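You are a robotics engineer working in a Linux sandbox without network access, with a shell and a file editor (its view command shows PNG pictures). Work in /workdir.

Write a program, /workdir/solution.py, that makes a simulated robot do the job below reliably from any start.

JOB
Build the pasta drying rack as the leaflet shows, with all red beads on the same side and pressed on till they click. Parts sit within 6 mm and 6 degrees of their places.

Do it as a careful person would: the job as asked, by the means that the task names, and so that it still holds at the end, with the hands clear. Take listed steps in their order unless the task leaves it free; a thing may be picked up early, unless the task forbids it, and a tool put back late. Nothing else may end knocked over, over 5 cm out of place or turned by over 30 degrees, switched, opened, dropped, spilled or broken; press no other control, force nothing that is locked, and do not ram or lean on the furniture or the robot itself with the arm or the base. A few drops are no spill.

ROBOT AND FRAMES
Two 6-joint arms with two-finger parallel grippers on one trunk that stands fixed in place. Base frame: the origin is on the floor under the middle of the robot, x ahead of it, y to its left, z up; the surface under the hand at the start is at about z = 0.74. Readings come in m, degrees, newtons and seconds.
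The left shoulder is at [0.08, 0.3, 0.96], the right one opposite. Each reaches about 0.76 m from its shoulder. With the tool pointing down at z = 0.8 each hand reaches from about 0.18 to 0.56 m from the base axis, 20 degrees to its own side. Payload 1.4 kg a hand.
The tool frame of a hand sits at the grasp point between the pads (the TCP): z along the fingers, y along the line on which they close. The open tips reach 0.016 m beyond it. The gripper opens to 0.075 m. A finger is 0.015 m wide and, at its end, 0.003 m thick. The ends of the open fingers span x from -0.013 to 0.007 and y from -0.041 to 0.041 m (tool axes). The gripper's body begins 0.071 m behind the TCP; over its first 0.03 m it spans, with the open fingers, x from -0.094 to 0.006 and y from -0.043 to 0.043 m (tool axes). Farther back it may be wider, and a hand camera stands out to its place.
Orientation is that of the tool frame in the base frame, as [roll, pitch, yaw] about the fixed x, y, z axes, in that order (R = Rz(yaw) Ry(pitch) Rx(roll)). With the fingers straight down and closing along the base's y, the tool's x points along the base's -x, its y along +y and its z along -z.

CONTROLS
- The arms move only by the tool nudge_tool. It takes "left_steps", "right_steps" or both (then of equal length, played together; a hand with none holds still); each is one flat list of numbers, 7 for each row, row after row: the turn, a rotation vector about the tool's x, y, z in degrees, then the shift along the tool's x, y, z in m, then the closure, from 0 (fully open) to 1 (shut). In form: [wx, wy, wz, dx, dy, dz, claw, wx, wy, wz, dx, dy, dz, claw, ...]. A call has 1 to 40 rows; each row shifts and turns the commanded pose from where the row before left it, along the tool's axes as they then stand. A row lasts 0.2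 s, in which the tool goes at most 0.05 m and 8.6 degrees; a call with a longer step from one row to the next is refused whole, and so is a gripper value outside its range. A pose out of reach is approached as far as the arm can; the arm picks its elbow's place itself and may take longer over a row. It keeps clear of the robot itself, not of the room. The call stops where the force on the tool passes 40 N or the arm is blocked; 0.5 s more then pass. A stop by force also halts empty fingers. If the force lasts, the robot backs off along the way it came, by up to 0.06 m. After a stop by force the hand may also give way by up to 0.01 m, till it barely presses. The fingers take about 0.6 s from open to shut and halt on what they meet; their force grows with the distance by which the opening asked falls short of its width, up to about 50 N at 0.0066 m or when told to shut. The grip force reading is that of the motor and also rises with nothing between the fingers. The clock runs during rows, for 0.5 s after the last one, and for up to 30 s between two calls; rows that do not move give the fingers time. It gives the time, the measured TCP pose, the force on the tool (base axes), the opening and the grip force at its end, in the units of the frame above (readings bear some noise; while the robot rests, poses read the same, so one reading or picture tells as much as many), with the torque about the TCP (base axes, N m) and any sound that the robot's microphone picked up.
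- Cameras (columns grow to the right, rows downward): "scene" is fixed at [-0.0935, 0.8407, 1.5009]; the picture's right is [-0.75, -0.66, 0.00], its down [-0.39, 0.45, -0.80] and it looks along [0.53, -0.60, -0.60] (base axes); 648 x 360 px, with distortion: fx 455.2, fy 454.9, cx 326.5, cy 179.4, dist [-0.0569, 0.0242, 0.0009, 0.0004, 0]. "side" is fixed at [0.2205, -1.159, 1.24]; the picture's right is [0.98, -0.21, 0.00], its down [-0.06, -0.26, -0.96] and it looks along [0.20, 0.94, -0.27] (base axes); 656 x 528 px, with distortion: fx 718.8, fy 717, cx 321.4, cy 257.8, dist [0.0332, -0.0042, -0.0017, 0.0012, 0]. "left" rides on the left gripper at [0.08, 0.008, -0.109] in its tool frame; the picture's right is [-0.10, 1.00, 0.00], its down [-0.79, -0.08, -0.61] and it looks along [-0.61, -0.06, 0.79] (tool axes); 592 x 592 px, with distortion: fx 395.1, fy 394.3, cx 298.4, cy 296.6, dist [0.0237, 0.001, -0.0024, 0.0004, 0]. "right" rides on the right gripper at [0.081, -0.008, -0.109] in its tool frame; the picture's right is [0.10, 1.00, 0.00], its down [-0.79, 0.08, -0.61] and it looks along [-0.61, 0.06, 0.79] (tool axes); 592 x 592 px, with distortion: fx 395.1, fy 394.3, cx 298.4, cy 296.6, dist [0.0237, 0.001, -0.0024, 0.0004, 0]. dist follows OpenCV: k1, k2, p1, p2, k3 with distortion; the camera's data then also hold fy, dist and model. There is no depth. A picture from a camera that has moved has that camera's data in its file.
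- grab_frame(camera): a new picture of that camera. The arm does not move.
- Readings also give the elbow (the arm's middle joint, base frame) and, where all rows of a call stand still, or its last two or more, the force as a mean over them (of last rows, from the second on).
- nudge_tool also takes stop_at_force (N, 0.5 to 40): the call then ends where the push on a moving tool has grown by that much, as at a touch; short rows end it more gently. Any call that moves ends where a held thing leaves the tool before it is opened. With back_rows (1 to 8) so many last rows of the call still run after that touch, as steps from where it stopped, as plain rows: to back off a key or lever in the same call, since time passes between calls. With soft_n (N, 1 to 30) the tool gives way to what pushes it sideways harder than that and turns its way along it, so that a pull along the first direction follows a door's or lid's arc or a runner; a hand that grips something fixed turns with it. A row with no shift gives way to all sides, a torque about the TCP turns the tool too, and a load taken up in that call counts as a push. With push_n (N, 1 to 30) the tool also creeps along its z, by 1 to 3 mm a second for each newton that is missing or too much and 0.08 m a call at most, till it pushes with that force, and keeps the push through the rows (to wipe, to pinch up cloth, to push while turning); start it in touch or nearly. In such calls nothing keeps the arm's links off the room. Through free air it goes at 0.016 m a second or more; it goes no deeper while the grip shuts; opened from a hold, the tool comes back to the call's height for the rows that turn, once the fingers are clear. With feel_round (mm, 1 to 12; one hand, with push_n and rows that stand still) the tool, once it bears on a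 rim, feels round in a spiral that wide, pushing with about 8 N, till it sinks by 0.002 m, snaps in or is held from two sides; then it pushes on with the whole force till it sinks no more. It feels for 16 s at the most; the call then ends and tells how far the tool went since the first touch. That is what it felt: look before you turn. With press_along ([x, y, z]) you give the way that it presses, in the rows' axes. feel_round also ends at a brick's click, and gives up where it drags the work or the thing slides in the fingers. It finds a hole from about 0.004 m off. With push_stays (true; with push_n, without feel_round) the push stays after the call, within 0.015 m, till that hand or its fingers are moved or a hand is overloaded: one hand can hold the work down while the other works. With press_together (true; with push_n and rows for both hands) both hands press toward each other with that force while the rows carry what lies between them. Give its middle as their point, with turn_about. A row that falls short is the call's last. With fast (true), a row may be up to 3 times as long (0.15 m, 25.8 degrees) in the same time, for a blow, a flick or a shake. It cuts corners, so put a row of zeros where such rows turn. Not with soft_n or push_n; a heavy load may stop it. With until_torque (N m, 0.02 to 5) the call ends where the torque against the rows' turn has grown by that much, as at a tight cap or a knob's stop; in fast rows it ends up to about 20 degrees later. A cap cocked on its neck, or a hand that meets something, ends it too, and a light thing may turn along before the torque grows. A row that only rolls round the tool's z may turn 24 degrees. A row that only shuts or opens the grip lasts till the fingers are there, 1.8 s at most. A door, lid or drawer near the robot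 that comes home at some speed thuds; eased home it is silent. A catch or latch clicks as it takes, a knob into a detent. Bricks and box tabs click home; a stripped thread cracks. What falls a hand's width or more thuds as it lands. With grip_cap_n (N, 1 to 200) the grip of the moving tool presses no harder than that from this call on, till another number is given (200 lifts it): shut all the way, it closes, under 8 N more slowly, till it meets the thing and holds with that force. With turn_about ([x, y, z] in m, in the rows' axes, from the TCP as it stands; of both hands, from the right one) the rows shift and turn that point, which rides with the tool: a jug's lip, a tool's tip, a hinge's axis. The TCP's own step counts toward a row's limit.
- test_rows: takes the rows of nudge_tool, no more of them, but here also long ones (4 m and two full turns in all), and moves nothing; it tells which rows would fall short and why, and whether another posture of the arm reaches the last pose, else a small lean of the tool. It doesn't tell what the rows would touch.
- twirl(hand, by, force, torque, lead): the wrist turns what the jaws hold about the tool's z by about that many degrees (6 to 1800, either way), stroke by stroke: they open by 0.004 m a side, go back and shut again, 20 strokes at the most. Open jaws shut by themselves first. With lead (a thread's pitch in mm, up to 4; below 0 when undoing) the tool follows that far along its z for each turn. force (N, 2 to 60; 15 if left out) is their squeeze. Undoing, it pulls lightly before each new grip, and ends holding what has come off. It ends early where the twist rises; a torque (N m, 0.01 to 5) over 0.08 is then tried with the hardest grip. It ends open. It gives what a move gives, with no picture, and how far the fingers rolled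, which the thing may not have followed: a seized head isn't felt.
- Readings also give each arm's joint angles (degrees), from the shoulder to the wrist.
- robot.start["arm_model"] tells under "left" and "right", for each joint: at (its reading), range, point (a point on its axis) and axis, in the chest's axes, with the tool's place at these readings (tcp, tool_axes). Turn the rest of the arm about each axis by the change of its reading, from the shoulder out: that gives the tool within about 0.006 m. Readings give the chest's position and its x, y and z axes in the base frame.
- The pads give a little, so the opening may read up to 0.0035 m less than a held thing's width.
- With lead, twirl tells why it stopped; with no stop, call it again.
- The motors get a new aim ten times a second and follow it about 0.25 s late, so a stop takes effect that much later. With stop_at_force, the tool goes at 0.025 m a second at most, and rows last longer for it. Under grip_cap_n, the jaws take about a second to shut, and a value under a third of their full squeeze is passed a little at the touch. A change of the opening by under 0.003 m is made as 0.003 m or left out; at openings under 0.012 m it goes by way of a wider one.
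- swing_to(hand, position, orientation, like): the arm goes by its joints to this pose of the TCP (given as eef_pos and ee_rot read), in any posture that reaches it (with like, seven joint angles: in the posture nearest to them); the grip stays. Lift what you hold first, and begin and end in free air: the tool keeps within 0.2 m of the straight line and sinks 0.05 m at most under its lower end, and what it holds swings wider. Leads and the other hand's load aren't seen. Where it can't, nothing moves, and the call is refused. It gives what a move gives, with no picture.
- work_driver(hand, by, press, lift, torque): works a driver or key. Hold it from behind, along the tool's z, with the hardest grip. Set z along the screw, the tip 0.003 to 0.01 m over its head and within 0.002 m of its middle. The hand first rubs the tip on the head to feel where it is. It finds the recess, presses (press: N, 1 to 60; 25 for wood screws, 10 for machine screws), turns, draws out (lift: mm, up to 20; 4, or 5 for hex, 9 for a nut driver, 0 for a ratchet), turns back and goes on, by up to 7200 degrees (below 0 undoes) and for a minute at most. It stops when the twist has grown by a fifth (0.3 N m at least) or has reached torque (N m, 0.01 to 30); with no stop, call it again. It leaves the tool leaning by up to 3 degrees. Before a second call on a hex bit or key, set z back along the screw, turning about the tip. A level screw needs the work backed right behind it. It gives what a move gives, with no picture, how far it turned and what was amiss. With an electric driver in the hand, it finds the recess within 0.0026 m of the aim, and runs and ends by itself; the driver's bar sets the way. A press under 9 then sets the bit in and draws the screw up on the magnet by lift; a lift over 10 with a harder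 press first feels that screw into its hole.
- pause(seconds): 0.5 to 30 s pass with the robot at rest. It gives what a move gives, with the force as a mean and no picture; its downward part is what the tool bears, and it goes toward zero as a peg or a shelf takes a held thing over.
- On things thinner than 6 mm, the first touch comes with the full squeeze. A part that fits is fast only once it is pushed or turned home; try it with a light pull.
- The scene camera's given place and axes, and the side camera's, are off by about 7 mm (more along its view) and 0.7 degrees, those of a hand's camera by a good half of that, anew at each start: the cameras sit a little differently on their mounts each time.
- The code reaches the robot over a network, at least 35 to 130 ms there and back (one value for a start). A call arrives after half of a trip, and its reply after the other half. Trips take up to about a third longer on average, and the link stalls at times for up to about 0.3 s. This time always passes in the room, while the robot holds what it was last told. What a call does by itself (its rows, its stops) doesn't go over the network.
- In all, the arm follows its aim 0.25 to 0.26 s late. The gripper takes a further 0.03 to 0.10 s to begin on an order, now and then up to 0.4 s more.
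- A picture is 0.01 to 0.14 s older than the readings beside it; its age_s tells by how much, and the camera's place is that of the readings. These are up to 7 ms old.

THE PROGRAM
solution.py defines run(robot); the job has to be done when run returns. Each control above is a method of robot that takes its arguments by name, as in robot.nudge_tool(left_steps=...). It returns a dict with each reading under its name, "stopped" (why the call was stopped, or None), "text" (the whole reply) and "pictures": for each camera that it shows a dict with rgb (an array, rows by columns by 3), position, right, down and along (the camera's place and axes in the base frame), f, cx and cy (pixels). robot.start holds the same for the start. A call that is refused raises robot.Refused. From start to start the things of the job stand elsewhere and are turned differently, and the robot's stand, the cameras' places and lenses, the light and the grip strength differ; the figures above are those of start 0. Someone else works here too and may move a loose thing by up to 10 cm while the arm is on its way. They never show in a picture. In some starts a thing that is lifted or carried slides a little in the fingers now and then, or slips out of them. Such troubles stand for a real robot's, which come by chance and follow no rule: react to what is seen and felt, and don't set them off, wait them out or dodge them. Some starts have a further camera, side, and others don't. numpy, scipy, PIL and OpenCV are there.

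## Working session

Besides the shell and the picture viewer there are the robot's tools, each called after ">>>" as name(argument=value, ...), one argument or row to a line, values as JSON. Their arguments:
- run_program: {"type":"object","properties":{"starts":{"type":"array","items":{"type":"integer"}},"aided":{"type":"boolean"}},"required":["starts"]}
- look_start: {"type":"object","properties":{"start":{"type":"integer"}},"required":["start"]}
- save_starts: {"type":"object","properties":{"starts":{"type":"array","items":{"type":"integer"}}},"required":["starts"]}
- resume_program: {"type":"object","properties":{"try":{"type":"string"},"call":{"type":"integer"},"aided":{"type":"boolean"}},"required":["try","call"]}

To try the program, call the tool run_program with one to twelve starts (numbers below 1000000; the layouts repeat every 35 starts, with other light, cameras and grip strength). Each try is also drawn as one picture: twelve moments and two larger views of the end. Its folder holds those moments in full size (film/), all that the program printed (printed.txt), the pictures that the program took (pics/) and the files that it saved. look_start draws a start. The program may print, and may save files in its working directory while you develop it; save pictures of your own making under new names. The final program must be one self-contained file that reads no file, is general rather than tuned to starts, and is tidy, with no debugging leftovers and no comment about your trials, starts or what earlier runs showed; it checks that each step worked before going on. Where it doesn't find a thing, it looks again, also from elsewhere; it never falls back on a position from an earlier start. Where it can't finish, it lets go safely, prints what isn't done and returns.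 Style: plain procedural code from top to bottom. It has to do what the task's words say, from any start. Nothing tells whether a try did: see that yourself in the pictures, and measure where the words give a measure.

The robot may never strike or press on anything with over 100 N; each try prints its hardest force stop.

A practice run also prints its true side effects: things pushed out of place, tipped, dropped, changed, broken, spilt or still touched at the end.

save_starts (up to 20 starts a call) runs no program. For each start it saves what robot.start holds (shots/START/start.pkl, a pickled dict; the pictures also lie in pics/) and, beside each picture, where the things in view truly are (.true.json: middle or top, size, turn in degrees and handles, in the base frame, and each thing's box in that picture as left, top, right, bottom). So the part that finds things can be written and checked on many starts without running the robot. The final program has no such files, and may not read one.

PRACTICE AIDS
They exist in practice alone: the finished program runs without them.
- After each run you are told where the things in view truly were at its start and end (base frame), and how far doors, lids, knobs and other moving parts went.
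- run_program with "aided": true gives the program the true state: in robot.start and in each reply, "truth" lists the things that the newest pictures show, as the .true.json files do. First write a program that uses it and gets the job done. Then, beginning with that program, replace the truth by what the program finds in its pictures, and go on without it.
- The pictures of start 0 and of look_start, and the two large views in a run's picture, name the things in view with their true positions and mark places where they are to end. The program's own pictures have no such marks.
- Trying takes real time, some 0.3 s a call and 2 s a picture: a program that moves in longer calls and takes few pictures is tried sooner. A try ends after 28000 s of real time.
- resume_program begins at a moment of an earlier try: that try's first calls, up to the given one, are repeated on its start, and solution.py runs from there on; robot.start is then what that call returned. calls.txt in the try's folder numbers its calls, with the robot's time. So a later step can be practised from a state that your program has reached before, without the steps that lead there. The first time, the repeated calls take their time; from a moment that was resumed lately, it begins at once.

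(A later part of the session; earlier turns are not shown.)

```bash
cd /workdir; ls; wc -l src/*.py; cat build.sh; cat solution.py
```

```text
__pycache__
build.sh
bundle.py
cal1.py
cal2.py
cal3.py
cal4.py
cal5.py
cal6.py
cal7.py
coll.py
core.py
dev.py
devtools.py
dry.py
kin.py
kin0.py
mont.py
o.sh
pics
plot.py
refit.py
runs
shots
solution.py
src
start0
sub.py
survey.py
t.py
t2.py
t3.py
tmp
vis0.py
zoom.py
  113 src/a_geometry.py
   95 src/b_arms.py
  190 src/c_belief.py
   76 src/d_shapes.py
   80 src/e_room.py
  215 src/f_vision.py
  144 src/g_motion.py
   56 src/h_travel.py
  164 src/i_finding.py
  132 src/j_looking.py
  160 src/k_handling.py
   79 src/l_foot.py
   67 src/m_uprights.py
   63 src/n_tray.py
  145 src/o_rods.py
  111 src/p_beads.py
 1890 total
#!/bin/bash
cd /workdir; cat src/[a-z]_*.py | sed -e :a -e '/^\n*$/{$d;N;ba' -e '}' > core.py
import sys
sys.path.insert(0,'/workdir')
from dev import *
def job():
    lay_rod('rod 5',0);frames['strip']['shape']=STRIP
    grip=rot_x(-40)@shift(-0.0055, 0, 0.004) @ rot_y(180 - 35)
    core.push_home('rod 5',0,grip)
    beads=sorted(BEADS,key=lambda n:-where(n)[1,3])
    core.fit_bead(beads[0],'rod 5');checkpoint('bead')
def run(robot): harness(robot,job,'028_start26/ck_177.pkl')
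```

```bash
cd /workdir; cat src/a_*.py src/b_*.py src/c_*.py
```

```text
"""Builds the pasta drying rack: foot, uprights, tray, rods, beads.

A Kalman filter holds the poses of all things together with the errors of the arms and cameras.
It is fed by fitting the edges of the things' shapes to pictures. Lengths are in m, joint angles in
degrees, poses are 4 x 4 matrices, and twists are (shift, turn in rad).
"""
import itertools
import math

import cv2
import numpy as np
from scipy.spatial import ConvexHull
from scipy.spatial.transform import Rotation

MM = 0.001
DEG = math.pi / 180
TABLE = 0.74
HANDS = ('left', 'right')
OTHER = {'left': 'right', 'right': 'left'}

state = {}      # robot, last reply, covariance, random numbers
arms = {}       # per hand: readings, command, estimated errors
frames = {}     # per thing and camera: parent, pose in the parent, place in the covariance, shape


class Failed(Exception):
    """A step did not work."""


class NoWay(Failed):
    """An arm cannot get to a place; nothing has moved."""


class Unseen(Failed):
    """A thing is not where it was."""


# ---------------------------------------------------------------- geometry

def shift(x, y, z):
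    return np.array([[1, 0, 0, x], [0, 1, 0, y], [0, 0, 1, z], [0, 0, 0, 1.0]])


def rot_x(angle):
    c, s = math.cos(angle * DEG), math.sin(angle * DEG)
    return np.array([[1, 0, 0, 0], [0, c, -s, 0], [0, s, c, 0], [0, 0, 0, 1]])


def rot_y(angle):
    c, s = math.cos(angle * DEG), math.sin(angle * DEG)
    return np.array([[c, 0, s, 0], [0, 1, 0, 0], [-s, 0, c, 0], [0, 0, 0, 1]])


def rot_z(angle):
    c, s = math.cos(angle * DEG), math.sin(angle * DEG)
    return np.array([[c, -s, 0, 0], [s, c, 0, 0], [0, 0, 1, 0], [0, 0, 0, 1]])


def pose(rotation, position):
    out = np.eye(4)
    out[:3, :3], out[:3, 3] = rotation, position
    return out


def inverse(T):
    return pose(T[:3, :3].T, -T[:3, :3].T @ T[:3, 3])


def apply(T, points):
    return np.asarray(points) @ T[:3, :3].T + T[:3, 3]


def length(v):
    return np.linalg.norm(v, axis=-1)


def unit(v):
    return np.asarray(v) / (length(v)[..., None] + 1e-12)


def from_twist(twist):
    return pose(cv2.Rodrigues(np.array(twist[3:], float))[0], twist[:3])


def twist_of(T):
    return np.r_[T[:3, 3], Rotation.from_matrix(T[:3, :3]).as_rotvec()]


def adjoint(T):
    """Turns a twist in the frame T into one in the frame that T is given in."""
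    x, y, z = T[:3, 3]
    out = np.zeros((6, 6))
    out[:3, :3] = out[3:, 3:] = T[:3, :3]
    out[:3, 3:] = np.array([[0, -z, y], [z, 0, -x], [-y, x, 0]]) @ T[:3, :3]
    return out


def spread(mm, degrees):
    """Six tolerances or deviations, from one or three in mm and one or three in degrees."""
    return np.r_[np.ones(3) * mm * MM, np.ones(3) * degrees * DEG]


def heading(T):
    return math.atan2(T[1, 0], T[0, 0]) / DEG


def on_table(x, y, yaw, height=0.0):
    return shift(x, y, TABLE + height) @ rot_z(yaw)


DOWN = rot_y(180)


# ---------------------------------------------------------------- the arms' kinematics

SHOULDER = {'left': shift(0.06, 0.3, 0.96), 'right': shift(0.06, -0.3, 0.96)}
FLANGE = shift(0.1663, 0, -0.044) @ rot_y(90)
LIMITS = np.array([[-148, -88, 2, -88, -88, -118], [148, 118, 175, 88, 88, 118]])
MASSES = ((1, 1.47, (0, 0, 0.132)), (2, 0.98, (0.122, 0, 0.03)), (3, 0.87, (0.066, 0, 0)), (5, 0.7, (0.075, 0, 0)))
STIFFNESS = np.array([80, 80, 80, 11, 11, 11]) * DEG        # N m per degree
BACKLASH = np.array([0.2, 0, 0, 0, 0.09, 0.09])


def mount(hand, as_read):
    return SHOULDER[hand] if as_read else frames[hand + ' mount']['pose']


def links(hand, q, as_read=False):
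    """Frames of the joints (base, shoulder, elbow, wrist pitch, wrist yaw, roll) and of the tool."""
    out = [mount(hand, as_read) @ rot_z(q[0])]
    out.append(out[-1] @ shift(0.02, 0, 0) @ rot_y(q[1]))
    out.append(out[-1] @ shift(0, 0, 0.264) @ rot_y(q[2] - 90))
    out.append(out[-1] @ shift(0.245, 0, 0.06) @ rot_y(q[3]))
    out.append(out[-1] @ shift(0.074, 0, 0) @ rot_z(q[4]))
    out.append(out[-1] @ rot_x(q[5]))
    out.append(out[-1] @ FLANGE)
    return np.array(out)


def tool_at(hand, q, as_read=False):
    return links(hand, q, as_read)[6]


def screws(chain):
    """The twist of each joint, as columns."""
    axes = chain[np.arange(6), :3, [2, 1, 1, 1, 2, 0]]
    return np.vstack([np.cross(chain[:6, :3, 3], axes).T, axes.T])


def joints_for(hand, T, as_read=False):
    """Joint angles for a tool pose, and how far they are from any limit (degrees, or mm of reach)."""
    last = inverse(mount(hand, as_read)) @ T @ inverse(FLANGE)
    base = math.atan2(last[1, 3], last[0, 3]) / DEG
    last = rot_z(-base) @ last
    yaw = math.asin(np.clip(last[1, 0], -1, 1)) / DEG
    pitch = math.atan2(-last[2, 0], last[0, 0])
    roll = math.atan2(-last[1, 2], last[1, 1]) / DEG
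    x, z = last[0, 3] - 0.02 - 0.074 * math.cos(pitch), last[2, 3] + 0.074 * math.sin(pitch)
    upper, fore = 0.264, math.hypot(0.245, 0.06)
    bend = math.acos(np.clip((x * x + z * z - upper ** 2 - fore ** 2) / (2 * upper * fore), -1, 1))
    shoulder = (math.atan2(x, z) - math.atan2(fore * math.sin(bend), upper + fore * math.cos(bend))) / DEG
    elbow = (bend + math.atan2(0.06, 0.245)) / DEG
    q = np.array([base, shoulder, elbow, (pitch / DEG - shoulder - elbow + 270) % 360 - 180, yaw, roll])
    return q, min((q - LIMITS[0]).min(), (LIMITS[1] - q).min(), (upper + fore - math.hypot(x, z)) / MM)


def read_pose(reply, hand):
    return pose(Rotation.from_euler('xyz', reply[hand + '_ee_rot'], degrees=True).as_matrix(), reply[hand + '_eef_pos'])


def read_joints(reply, hand):
    """Joint angles, made finer than they are read by also using the tool's and the elbow's places."""
    a, side = reply[hand + '_joint angles'], 1 if hand == 'right' else -1
    q = np.array([side * a[0], a[1], a[3], a[4], side * (90 - a[5]), side * a[6]])
    chain = links(hand, q, True)
    twists, scale = screws(chain), spread(0.1, 0.04)
    tool = adjoint(inverse(chain[6])) @ twists / scale[:, None]
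    elbow = (adjoint(shift(*-chain[2, :3, 3])) @ twists)[:3] * [1, 1, 0, 0, 0, 0] / scale[0]
    misses = np.r_[twist_of(inverse(chain[6]) @ read_pose(reply, hand)) / scale,
                   (reply[hand + '_elbow'] - chain[2, :3, 3]) / scale[0], np.zeros(6)]
    return q + np.linalg.lstsq(np.vstack([tool, elbow, np.eye(6) / scale[3]]), misses, rcond=None)[0] / DEG


def torques(hand, q):
    """Joint torques from the arm's own weight, and from the load on the tool."""
    chain = links(hand, q)
    twists, own = screws(chain), np.zeros(6)
    for joint, mass, middle in MASSES:
        x, y, _ = apply(chain[joint], middle)
        own[:joint + 1] += twists[:, :joint + 1].T @ [0, 0, -1, -y, x, 0] * mass * 9.81
    point, force = arms[hand]['load']
    return own, twists.T @ np.r_[force, np.cross(apply(chain[6], point), force)]


def error_terms(hand, q):
    """How the joints' true angles depend on the arm's errors: offsets, passing errors, flex."""
    torque = sum(torques(hand, q))
    return np.c_[np.eye(6), np.eye(6), torque * [1, 1, 1, 0, 0, 0], torque * [0, 0, 0, 1, 1, 1]]


def joint_errors(hand, q):
    return error_terms(hand, q) @ arms[hand]['errors'] + arms[hand]['slack']


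def true_joints(hand):
    return arms[hand]['q'] + joint_errors(hand, arms[hand]['q'])


# ---------------------------------------------------------------- the belief about arms, cameras and things

PASSING = np.array([0.1, 0.05, 0.05, 0.1, 0.15, 0.1])      # deviation of the joints' passing errors


def grow_belief(deviations):
    """Makes room for more unknowns and tells where they are."""
    count = len(state['cov'])
    place = slice(count, count + len(deviations))
    state['cov'] = np.pad(state['cov'], (0, len(deviations)))
    state['cov'][place, place] = np.diag(np.square(deviations))
    return place


def put(name, parent, T, deviations, shape=None):
    """Sets a frame's pose in its parent (a frame, a hand or None) and forgets what was known of it."""
    if name not in frames:
        frames[name] = {'place': grow_belief(deviations), 'shape': shape}
    frames[name].update(parent=parent, pose=T, lost=False)
    state['cov'][frames[name]['place']] = state['cov'][:, frames[name]['place']] = 0
    set_play(name, deviations)
    loosen(name, 1)


def set_play(name, deviations, about=np.eye(4)):
    """Tells how a frame may move in its parent, in the axes of a frame given in its own."""
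    frames[name]['play'] = adjoint(about) * deviations


def loosen(name, times):
    """Allows for a frame having moved by so many times its play."""
    place, moves = frames[name]['place'], frames[name]['play'] * times
    state['cov'][place, place] += moves @ moves.T


def linearised(name):
    """The pose of a frame or hand in the base frame, and its twist as a function of the unknowns."""
    if name is None or name in HANDS:
        J = np.zeros((6, len(state['cov'])))
        if name is None:
            return np.eye(4), J
        chain = links(name, true_joints(name))
        J[:, arms[name]['place']] = screws(chain) @ error_terms(name, arms[name]['q']) * DEG
        return chain[6], J + linearised(name + ' mount')[1]
    T, J = linearised(frames[name]['parent'])
    T = T @ frames[name]['pose']
    J[:, frames[name]['place']] += adjoint(T)
    return T, J


def where(name):
    if name is None:
        return np.eye(4)
    if name in HANDS:
        return tool_at(name, true_joints(name))
    return where(frames[name]['parent']) @ frames[name]['pose']


def relative(name, other):
    """The pose of a frame in another, and its twist in its own axes as a function of the unknowns."""
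    (T, J), (U, K) = linearised(name), linearised(other)
    return inverse(U) @ T, adjoint(inverse(T)) @ (J - K)


def doubt(name, other, point=np.eye(4)):
    """Deviations of a frame fixed on one thing, relative to another thing."""
    H = adjoint(inverse(point)) @ relative(name, other)[1]
    return np.sqrt(np.diag(H @ state['cov'] @ H.T))


def attach(name, parent):
    """Lets a frame ride on another parent from now on."""
    T, H = relative(name, parent)
    change = np.eye(len(state['cov']))
    change[frames[name]['place']] = H
    state['cov'] = change @ state['cov'] @ change.T
    frames[name].update(parent=parent, pose=T)


def correct(step):
    for arm in arms.values():
        arm['errors'] = arm['errors'] + step[arm['place']]
    for frame in frames.values():
        frame['pose'] = frame['pose'] @ from_twist(step[frame['place']])


def insist(name, other, T, deviations, point=np.eye(4)):
    """Takes in that a frame fixed on a thing lies at T in another thing, within so much."""
    now, H = relative(name, other)
    miss = -twist_of(inverse(T) @ now @ point)
    H = adjoint(inverse(point)) @ H
    turn = (inverse(T) @ now @ point)[:3, :3]
    H = np.vstack([turn @ H[:3], turn @ H[3:]])
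    gain = state['cov'] @ H.T @ np.linalg.inv(H @ state['cov'] @ H.T + np.diag(np.square(deviations)))
    correct(gain @ miss)
    state['cov'] = state['cov'] - gain @ H @ state['cov']


def snapshot():
    return state['cov'].copy(), *({name: dict(entry) for name, entry in table.items()} for table in (arms, frames))


def restore(saved):
    state['cov'] = saved[0].copy()
    for table, entries in zip((arms, frames), saved[1:]):
        table.clear()
        table.update({name: dict(entry) for name, entry in entries.items()})


def carrier(name):
    """The hand that a frame rides on, or None."""
    while name is not None and name not in HANDS:
        name = frames[name]['parent']
    return name


def held(hand):
    return next((name for name in things() if frames[name]['parent'] == hand), None)


def in_hand(names):
    return next((name for name in names if carrier(name)), None)


def family(name):
    """A frame and all that ride on it."""
    return [name] + [part for child, frame in frames.items() if frame['parent'] == name for part in family(child)]


def things():
    return [name for name, frame in frames.items() if frame['shape'] and not frame['lost']]


def posture():
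    return {hand: (arm['q'], arm['slack'], arm['width']) for hand, arm in arms.items()}


def set_posture(new):
    """Tells the belief where the arms are, or were for a picture. Joints that moved have new passing errors."""
    for hand, arm in arms.items():
        moved = abs(new[hand][0] - arm['q'])
        arm['q'], arm['slack'], arm['width'] = new[hand]
        keep = np.exp(-np.maximum(moved - 0.04, 0) / [0.5, 3, 3, 3, 1.5, 1.5] - 0.01)
        passing = np.arange(6, 12) + arm['place'].start
        arm['errors'] = arm['errors'] * np.r_[np.ones(6), keep, 1, 1]
        state['cov'][passing] *= keep[:, None]
        state['cov'][:, passing] *= keep
        state['cov'][passing, passing] += (1 - keep ** 2) * PASSING ** 2


def take_readings(reply):
    """Takes in a reply. A joint's backlash lies behind its last move, which after a long sweep its command shows."""
    state['reply'], new = reply, {}
    for hand, arm in arms.items():
        q = read_joints(reply, hand)
        pull = joints_for(hand, arm['command'], True)[0] - q
        slack = np.where(arm.pop('swept', 0), -BACKLASH * np.clip(pull / 0.15, -1, 1), arm['slack'] - (q - arm['q']))
        new[hand] = q, slack.clip(-BACKLASH, BACKLASH), reply[hand + '_width']
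    set_posture(new)


def begin(robot):
    start = robot.start
    arms.clear()
    frames.clear()
    state.update(robot=robot, reply=start, cov=np.zeros((0, 0)), random=np.random.default_rng(0), lenses={}, heard='')
    for hand in HANDS:
        arms[hand] = {'q': read_joints(start, hand), 'command': read_pose(start, hand), 'closure': 0.0,
                      'width': start[hand + '_width'], 'slack': np.zeros(6), 'load': (np.zeros(3), np.zeros(3)),
                      'errors': np.r_[np.zeros(12), 0.03, 0.15], 'trim': np.zeros(6), 'extra': np.zeros((2, 6)),
                      'place': grow_belief(np.r_[0.45, 0.15, 0.15, 2.3, 2.3, 2.3, PASSING, 0.01, 0.25])}
        put(hand + ' mount', None, SHOULDER[hand], spread([1.6, 1.6, 1], [0.17, 0.17, 0]))
        # The readings are zeroed in the home posture: there the offsets turn the tool but don't shift it.
        home = shift(0.4, SHOULDER[hand][1, 3], 0.88)
        shifts = (adjoint(inverse(home)) @ screws(links(hand, joints_for(hand, home @ DOWN)[0])))[:3] * DEG
        change = np.eye(len(state['cov']))
        change[frames[hand + ' mount']['place'], arms[hand]['place']][:3, :6] = -shifts
        state['cov'] = change @ state['cov'] @ change.T
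    for camera, picture in start['pictures'].items():
        u, _, v = np.linalg.svd(np.column_stack([picture['right'], picture['down'], picture['along']]))
        T = pose(u @ v, picture['position'])
        state['lenses'][camera] = {key: picture[key] for key in ('f', 'cx', 'cy')}
        state['lenses'][camera].update(fy=picture.get('fy', picture['f']), dist=picture.get('dist', np.zeros(5)),
                                       size=picture['rgb'].shape[1::-1])
        if camera in HANDS:
            put(camera + ' camera', camera, inverse(read_pose(start, camera)) @ T, spread([2.9, 2.9, 6], 0.33))
        else:
            put(camera + ' camera', None, T, spread([7, 7, 12], 0.7))
```

```bash
cd /workdir; cat src/d_*.py src/e_*.py src/f_*.py
```

```text
# ---------------------------------------------------------------- shapes (given in mm)
# A shape is a list of parts. A part has edges (two ends, the normals of two faces, whether it is a
# crease) and, if it is a solid, the planes of its convex hull and a block around it.

def solid(corners, is_round=False, crease=60):
    corners = np.array(corners, float) * MM
    hull, edges = ConvexHull(corners), []
    for face, ends in enumerate(hull.simplices):
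        for skip, neighbour in enumerate(hull.neighbors[face]):
            a, b = hull.equations[face, :3], hull.equations[neighbour, :3]
            if neighbour > face and a @ b < 1 - 1e-7:
                edges.append(np.r_[corners[np.delete(ends, skip)].ravel(), a, b, a @ b < math.cos(crease * DEG)])
    low, high = corners.min(0), corners.max(0)
    return {'edges': np.array(edges), 'planes': np.unique(hull.equations.round(7), axis=0),
            'middle': (low + high) / 2, 'half': (high - low) / 2, 'round': is_round}


def slab(x, y, levels):
    """A solid with a rectangular section around x, y; levels are (z, half length, half width)."""
    return solid([(x + i * a, y + j * b, z) for z, a, b in levels for i in (-1, 1) for j in (-1, 1)])


def block(x, y, half_x, half_y, low, high):
    return slab(x, y, [(low, half_x, half_y), (high, half_x, half_y)])


def circle(x, radius, y=0, z=0):
    return [(x, y + radius * math.cos(a), z + radius * math.sin(a)) for a in np.arange(24) * math.pi / 12]


def turned(profile):
    """A solid turned about the x axis; the profile is a list of (x, radius)."""
    return solid([point for x, radius in profile for point in circle(x, radius)], True, 50)


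def rim(corners, normal):
    """A closed line on a face, such as the mouth of a hole."""
    corners = np.array(corners, float) * MM
    return {'edges': np.array([np.r_[a, b, normal, normal, 1] for a, b in zip(corners, np.roll(corners, -1, 0))])}


def rectangle(x, half_x, half_y, z):
    return rim([(x + i * half_x, j * half_y, z) for i, j in ((1, 1), (1, -1), (-1, -1), (-1, 1))], [0, 0, 1])


SOCKET, SOCKET_TOP, PLATE_TOP = 105, 52, 18
HOLES, HOLE_HEIGHT, BAR_HALF = (-100, -60, -20, 20, 60, 100), 215, 8
ROD_TIP, HEAD_HALF, BEAD_HALF = 250, 10, 10.5

FOOT = [slab(0, 0, [(0, 134.3, 73.7), (16.8, 134.3, 73.7), (PLATE_TOP, 133.1, 72.5)])]
FOOT += [block(x, 0, 19.3, 26.2, PLATE_TOP, SOCKET_TOP) for x in (-SOCKET, SOCKET)]
FOOT += [rectangle(x, 10, 16.7, SOCKET_TOP) for x in (-SOCKET, SOCKET)]
UPRIGHT = [block(0, 0, 7.8, 14.8, 0, 200.2), block(0, 0, BAR_HALF, 118, 200.2, 229.8)]
UPRIGHT += [rim(circle(side * BAR_HALF, 6.5, y, HOLE_HEIGHT), [side, 0, 0]) for y in HOLES for side in (-1, 1)]
ROD = [turned([(-HEAD_HALF, 6.8), (-5.5, 11.4), (9.3, 11.4), (HEAD_HALF, 10.7)]),
       turned([(HEAD_HALF, 5.9), (ROD_TIP - 1.2, 5.9), (ROD_TIP - 0.2, 4.9)])]
BEAD = [turned([(-10.3, 7), (-5.6, 11.4), (9.9, 11.4), (BEAD_HALF, 10.8)]), rim(circle(10, 6.2), [1, 0, 0])]
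TRAY = [dict(block(0, 0, 78, 55, 0, 18), edges=np.zeros((0, 13))),
        rim([(math.copysign(72, math.cos(a)) + 6 * math.cos(a), math.copysign(49, math.sin(a)) + 6 * math.sin(a), 18)
             for a in np.add.outer(np.arange(4) * 90, [1, 30, 60, 89]).ravel() * DEG], [0, 0, 1])]
HOLDER = [block(0, 0, 61.8, 59.7, 0, 11.5)] + [block(x, 0, 16.8, 23.6, 11.5, 36) for x in (-32, 32)]
CRADLE = [block(0, 0, 90.5, 120.5, 0, 4)] + [block(x, 0, 6, 120.5, 4, 20) for x in (-80, 80)]
STRIP = [block(0, 0, 160, 18, 0, 5)] + [block(0, y, 156, 2, 5, 8) for y in (-10, 10)]
LEAFLET = [block(0.5, 0, 0.5, 209.5, 2, 301), dict(block(90, 0, 89, 209.5, 2, 200), edges=np.zeros((0, 13)))]

FINGER = ((16, -6, 3), (7, -11, 4), (0, -15, 6), (-10, -23, 9), (-20, -31, 13), (-30, -40, 16), (-40, -50, 20),
          (-48, -66, 23), (-56, -94, 26), (-71, -94, 26))       # z, least x and thickness, in the tool's frame
HAND_BODY = [block(-44, 0, 52, 46, -110, -67), block(-44, 0, 33, 33, -200, -110)]
FINGERS = {side: [solid([(x, side * y, z) for z, least, thick in levels for x in (least - 2, 8) for y in (-1, thick + 2)])
                  for levels in (FINGER[:7], FINGER[6:])] for side in (-1, 1)}


def solids(shape):
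    return [part for part in shape if 'planes' in part]


# ---------------------------------------------------------------- keeping clear of things

ROOM = [block(500, 0, 1500, 1500, 0, 740), block(0, 0, 160, 440, 835, 900), block(-50, 0, 50, 50, 900, 1700)]


def hand_balls(width):
    """Balls (x, y, z, radius) that fill the gripper and its camera, in the tool's frame."""
    balls = [(x, side * (width / 2 / MM + y), z, 1) for z, least, thick in FINGER for side in (-1, 1)
             for x in np.linspace(least, 6, min((6 - least) // 7 + 1, 6)) for y in ((1, thick - 1) if z <= 0 else (1.5,))]
    balls += [(x, y, z, 12) for x in np.linspace(-84, -4, 5) for y in np.linspace(-33, 33, 4) for z in (-79, -95)]
    balls += [(-44, 0, z, 33) for z in range(-110, -210, -20)]
    balls += [(x, 0, -125, 9) for x in range(0, 80, 15)] + [(88, 0, -120, 23)]
    return np.array(balls) * MM


def moved_balls(T, balls):
    return np.c_[apply(T, balls[:, :3]), balls[:, 3]]


def shape_balls(shape):
    balls = []
    for part in solids(shape):
        radius = part['half'].min()
        axes = [np.linspace(radius - half, half - radius, int((half - radius) / 0.008 + 1.7)) for half in part['half']]
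        balls += [np.r_[part['middle'] + point, radius] for point in itertools.product(*axes)]
    return np.array(balls)


def tool_balls(hand, width=None):
    """Balls of the gripper and of what it holds."""
    balls = [hand_balls(arms[hand]['width'] if width is None else width)]
    for name in things():
        if carrier(name) == hand:
            balls.append(moved_balls(inverse(where(hand)) @ where(name), shape_balls(frames[name]['shape'])))
    return np.vstack(balls)


def link_balls(chain):
    shoulder, elbow, wrist = chain[1:4, :3, 3]
    balls = [np.r_[apply(chain[3], [0.074, 0, 0.065]), 0.04], np.r_[wrist, 0.042]]
    balls += [np.r_[elbow + (wrist - elbow) * share, 0.045] for share in np.linspace(0, 0.85, 7)]
    return np.array(balls + [np.r_[shoulder + (elbow - shoulder) * share, 0.05] for share in (0.5, 0.75)])


def arm_balls(hand, q, tool):
    chain = links(hand, q)
    return np.vstack([moved_balls(chain[6], tool), link_balls(chain)])


def obstacles(hand, ignore=(), other=True):
    """Blocks of all that the hand must not touch, and the balls of the other arm."""
    placed = [(np.eye(4), part) for part in ROOM]
    for name in things():
        if carrier(name) != hand and name not in ignore:
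            placed += [(where(name), part) for part in solids(frames[name]['shape'])]
    second = OTHER[hand]
    return {'into': np.array([inverse(T @ shift(*part['middle'])) for T, part in placed]),
            'half': np.array([part['half'] for _, part in placed]),
            'round': np.array([part['round'] for _, part in placed]),
            'arm': arm_balls(second, true_joints(second), hand_balls(arms[second]['width']))[::-2] if other else None}


def gaps(balls, around):
    """How far each ball is from the blocks."""
    local = balls[:, :3] @ around['into'][:, :3, :3].transpose(0, 2, 1) + around['into'][:, None, :3, 3]
    local[around['round'], :, 1] = length(local[around['round'], :, 1:])
    local[around['round'], :, 2] = 0
    outside = abs(local) - around['half'][:, None]
    return (length(outside.clip(0)) + outside.max(2).clip(None, 0)).min(0) - balls[:, 3]


def between_arms(mine, theirs):
    return (length(mine[::-2, None, :3] - theirs[:, :3]) - mine[::-2, 3:] - theirs[:, 3]).min() - 0.02


def clearance(balls, around):
    gap = gaps(balls, around).min()
    return gap if around['arm'] is None else min(gap, between_arms(balls, around['arm']))


# ---------------------------------------------------------------- fitting shapes to pictures

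def take_picture(camera, reply=None):
    rgb = (reply or state['robot'].grab_frame(camera=camera))['pictures'][camera]['rgb']
    return {'camera': camera + ' camera', 'lens': state['lenses'][camera], 'rgb': rgb, 'posture': posture(),
            'tones': np.sqrt(rgb.astype(np.float32) + 10) * 10}


def hues(picture):
    """The picture without its light and shade, for the shiny tray."""
    logs = np.log(picture['rgb'].astype(np.float32) + 10)
    return dict({key: picture[key] for key in ('camera', 'lens', 'rgb', 'posture')},
                tones=cv2.GaussianBlur(logs - logs.mean(2, keepdims=True), (0, 0), 0.8) * 150)


def project(lens, points):
    depth = np.maximum(points[..., 2], 1e-3)
    x, y = (points[..., 0] / depth).clip(-1.5, 1.5), (points[..., 1] / depth).clip(-1.5, 1.5)
    k1, k2, p1, p2, k3 = lens['dist']
    r = x * x + y * y
    gain = 1 + r * (k1 + r * (k2 + r * k3))
    return np.stack([lens['f'] * (x * gain + 2 * p1 * x * y + p2 * (r + 2 * x * x)) + lens['cx'],
                     lens['fy'] * (y * gain + p1 * (r + 2 * y * y) + 2 * p2 * x * y) + lens['cy']], -1)


def in_picture(lens, pixels):
    return ((pixels > 4) & (pixels < np.array(lens['size']) - 5)).all(-1)


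def hand_screens(T, width):
    fingers = [(T @ shift(0, side * width / 2, 0), part) for side in (-1, 1) for part in FINGERS[side]]
    return fingers + [(T, part) for part in HAND_BODY]


def robot_screens(hands=HANDS):
    """The parts of the robot that can hide things: solids with their poses, and balls."""
    placed = [entry for hand in hands for entry in hand_screens(where(hand), arms[hand]['width'])]
    placed += [(np.eye(4), part) for part in ROOM[1:]]
    balls = [link_balls(links(hand, true_joints(hand))) for hand in hands]
    return placed, np.vstack([np.zeros((0, 4))] + balls)


def screens_of(names):
    return [(where(name), part) for name in names for part in solids(frames[name]['shape'])]


def behind_balls(points, eye, balls):
    rays, centres = points - eye, balls[:, :3] - eye
    share = (rays @ centres.T / (rays * rays).sum(1)[:, None]).clip(0, 1)
    return length(share[..., None] * rays[:, None] - centres) < balls[:, 3]


def hidden(points, eye, placed, balls=np.zeros((0, 4))):
    out = behind_balls(points, eye, balls).any(1)
    if not placed:
        return out
    bounds = np.array([np.r_[apply(T, part['middle']), length(part['half'])] for T, part in placed])
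    for (T, part), near in zip(placed, behind_balls(points, eye, bounds).T):
        near &= ~out
        if near.any():
            normals = part['planes'][:, :3] @ T[:3, :3].T
            height = (points[near] - T[:3, 3]) @ normals.T + part['planes'][:, 3] + 3e-4
            rise = (eye - points[near]) @ normals.T
            share = -height / np.where(abs(rise) < 1e-9, 1e-9, rise)
            out[near] = np.where(rise < 0, share, 0).max(1).clip(0) < np.where(rise >= 0, share, 1).min(1).clip(None, 1)
    return out


def edge_points(shape, T, lens, gap=4):
    """Points on the outline and creases of a shape at T in the camera, and the edges' directions there."""
    edges, eye = np.vstack([part['edges'] for part in shape]), inverse(T)[:3, 3]
    first, second = (((eye - edges[:, :3]) * edges[:, i:i + 3]).sum(1) > 0 for i in (6, 9))
    edges = edges[(first != second) | (first & (edges[:, 12] > 0))]
    if not len(edges):
        return np.zeros((0, 3)), np.zeros((0, 3))
    along, ray = edges[:, 3:6] - edges[:, :3], (edges[:, :3] + edges[:, 3:6]) / 2 - eye
    ends = np.cumsum(np.r_[0, length(np.cross(along, ray)) / (ray * ray).sum(1) * lens['f']])
    marks = np.interp(np.arange(0.1, ends[-1], max(gap, ends[-1] / 700)), ends, np.arange(len(ends)))
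    index = marks.astype(int)
    return edges[index, :3] + (marks - index)[:, None] * along[index], unit(along[index])


def edge_pixels(lens, T, points, directions):
    """Pixels of edge points, the edges' normals there, and how the pixels move with the thing's twist."""
    pixels = project(lens, apply(T, points))
    slopes = np.stack([(project(lens, apply(T, points + step * 1e-5)) - pixels) / 1e-5 for step in np.eye(3)], -1)
    tangents = unit(np.einsum('nak,nk->na', slopes, directions))
    return pixels, tangents[:, ::-1] * [-1, 1], np.concatenate([slopes, np.cross(points[:, None], slopes)], 2)


def visible_edges(picture, poses, rest, balls):
    """For things at poses in the camera: their edge points that nothing hides."""
    camera, out = where(picture['camera']), {}
    placed = rest + [(camera @ T, part) for name, T in poses.items() for part in solids(frames[name]['shape'])]
    for name, T in poses.items():
        points, directions = edge_points(frames[name]['shape'], T, picture['lens'])
        seen = in_picture(picture['lens'], project(picture['lens'], apply(T, points)))
        seen[seen] = ~hidden(apply(camera @ T, points[seen]), camera[:3, 3], placed, balls)
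        if seen.sum() >= 8:
            out[name] = points[seen], directions[seen]
    return out


def nearest_edges(picture, pixels, normals, reach):
    """How far along each normal the likeliest edge lies, and how strong it is."""
    if 'sharp' not in picture:
        picture['sharp'] = cv2.GaussianBlur(picture['tones'], (0, 0), 0.7)
    steps, profile = np.arange(-reach - 1, reach + 1.01, 0.5), 0
    for aside in (-1.5, 0, 1.5):
        at = ((pixels + aside * normals[:, ::-1] * [-1, 1])[:, None] + steps[:, None] * normals[:, None]).astype(np.float32)
        profile = profile + cv2.remap(picture['sharp'], at, None, cv2.INTER_LINEAR, borderMode=cv2.BORDER_REPLICATE) / 3
    slope = length(profile[:, 2:] - profile[:, :-2])
    before, here, after, steps = slope[:, :-2], slope[:, 1:-1], slope[:, 2:], steps[2:-2]
    score = np.where((here >= before) & (here > after) & (here > 2), np.sqrt(here) * np.exp(-(steps / reach) ** 2), 0)
    best = np.arange(len(pixels)), score.argmax(1)
    a, b, c = before[best], here[best], after[best]
    return steps[best[1]] + 0.25 * (a - c) / np.minimum(a - 2 * b + c, -1e-6), np.where(score[best] > 0, b, 0)


def edge_maps(picture, blur):
    """At half size, for eight directions of the normal: how much of an edge there is near each pixel."""
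    if blur not in picture:
        if blur == 0:
            soft = cv2.GaussianBlur(picture['tones'], (0, 0), 1.2)
            x, y = (cv2.Sobel(soft, cv2.CV_32F, i, 1 - i, scale=0.125) for i in (1, 0))
            xx, xy, yy = (cv2.resize(cv2.transform(v, np.ones((1, 3))), None, fx=0.5, fy=0.5, interpolation=cv2.INTER_AREA)
                          for v in (x * x, x * y, y * y))
            across = [np.sqrt(abs(xx * math.cos(a) ** 2 + xy * math.sin(2 * a) + yy * math.sin(a) ** 2))
                      for a in np.arange(8) * math.pi / 8]
            picture[0] = np.array([across[i] - across[i - 4] - 0.3 for i in range(8)]).clip(0, 3) / 3
        else:
            picture[blur] = np.array([cv2.GaussianBlur(layer, (0, 0), blur / 2) for layer in edge_maps(picture, 0)])
    return picture[blur]


def rough_fit(picture, pixels, normals, slopes, within):
    """Searches the unknowns (each of deviation 1) for the place where most edges agree, coarse to fine."""
    keep = state['random'].permutation(len(pixels))[:260]
    pixels, normals, slopes = pixels[keep], normals[keep], slopes[keep]
    sizes, axes = np.linalg.eigh(np.einsum('nam,nak->mk', slopes, slopes) / len(pixels))
    sizes, slopes = np.sqrt(sizes.clip(1e-6)), (slopes @ axes).astype(np.float32)
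    layer = np.round(np.arctan2(normals[:, 1], normals[:, 0]) * 8 / math.pi).astype(int) % 8
    best, searched = np.zeros((1, len(sizes))), np.zeros(len(sizes), bool)
    for blur in (6, 3, 3, 1.5, 1.5):
        if blur < min(sizes.max(), within):
            wanted = sizes > blur / 2
            reach = np.where(searched, np.minimum(1, blur * 1.2 / sizes), np.minimum(1.3, within / sizes)) * wanted
            tries = np.repeat(best, (1500 if searched.any() else 4000) // len(best), 0)
            tries = np.vstack([best, tries + state['random'].normal(size=tries.shape) * reach]).astype(np.float32)
            maps = edge_maps(picture, blur)
            x, y = (((pixels[:, i] + 0.5 + tries @ slopes[:, i].T) / 2).astype(int).clip(0, maps.shape[2 - i] - 1) for i in (0, 1))
            score = maps[layer, y, x].mean(1) * (1 - 0.006 * (tries ** 2).sum(1))
            best, searched = tries[np.argsort(-score)[:20]], searched | wanted
    return axes @ best[0]


def fit(picture, names, within=100):
    """Fits things to a picture within what the belief allows. Tells the share of each one's edges that
    are found, and gives the step of the unknowns and the loss of covariance that the fit stands for."""
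    names = [name for name in names if not frames[name]['lost']]
    if not names:
        return {}, None, None
    links_to = [relative(name, picture['camera']) for name in names]
    H = np.vstack([J for _, J in links_to])
    sizes, axes = np.linalg.eigh(H @ state['cov'] @ H.T)
    sizes = np.sqrt(sizes.clip(1e-12))
    moves = dict(zip(names, (axes * sizes).reshape(len(names), 6, -1)))
    robot, balls = robot_screens()
    rest = robot + screens_of(name for name in things() if name not in names)
    found = np.zeros(len(sizes))
    for reach in (0, 5, 3, 2, 1.5, 1.5):
        poses = {name: T @ from_twist(moves[name] @ found) for name, (T, _) in zip(names, links_to)}
        if reach in (0, 5, 2):
            edges = visible_edges(picture, poses, rest, balls)
        if not edges:
            return {}, None, None
        parts = [edge_pixels(picture['lens'], poses[name], *edges[name]) for name in edges]
        pixels, normals = (np.vstack([part[i] for part in parts]) for i in (0, 1))
        slopes = np.vstack([part[2] @ moves[name] for part, name in zip(parts, edges)])
        owner = np.repeat(np.arange(len(parts)), [len(part[0]) for part in parts])
        if reach == 0:
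            found = rough_fit(picture, pixels, normals, slopes, within)
            continue
        offset, strength = nearest_edges(picture, pixels, normals, reach)
        slopes, step = np.einsum('na,nam->nm', normals, slopes), np.zeros(len(found))
        trust = (np.minimum(strength, 8) / 8) ** 2 / (0.6 ** 2 * np.maximum(1, np.bincount(owner) / 20))[owner]
        for width in (reach / 2, reach / 3, reach / 4, reach / 4):
            weight = trust / (1 + ((offset - slopes @ step) / width) ** 2)
            information = slopes.T @ (slopes * weight[:, None]) + np.eye(len(found))
            step = np.linalg.solve(information, slopes.T @ (weight * offset) - found)
        found = found + step
    agrees = (abs(offset - slopes @ step) < 0.7) & (strength > 0)
    shares = {name: (agrees[owner == i].mean(), (owner == i).sum()) for i, name in enumerate(edges)}
    gain = state['cov'] @ H.T @ (axes / sizes)
    return shares, gain @ found, gain @ (np.eye(len(found)) - np.linalg.inv(information)) @ gain.T


def overall(shares):
    return sum(share * count for share, count in shares.values()) / (sum(count for _, count in shares.values()) + 5)


def observe(picture, names, least=0.5, within=100):
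    """Takes what a picture shows of these things into the belief. Gives the shares of the first fit."""
    shares, step, loss = fit(picture, names, within)
    good = [name for name, (share, _) in shares.items() if share >= least]
    if overall(shares) < least - 0.1:
        return {name: (0, count) for name, (_, count) in shares.items()}
    if good and len(good) < len(shares):
        shares.update(observe(picture, good, least, within))
    elif good:
        correct(step)
        state['cov'] = state['cov'] - loss
    return shares
```

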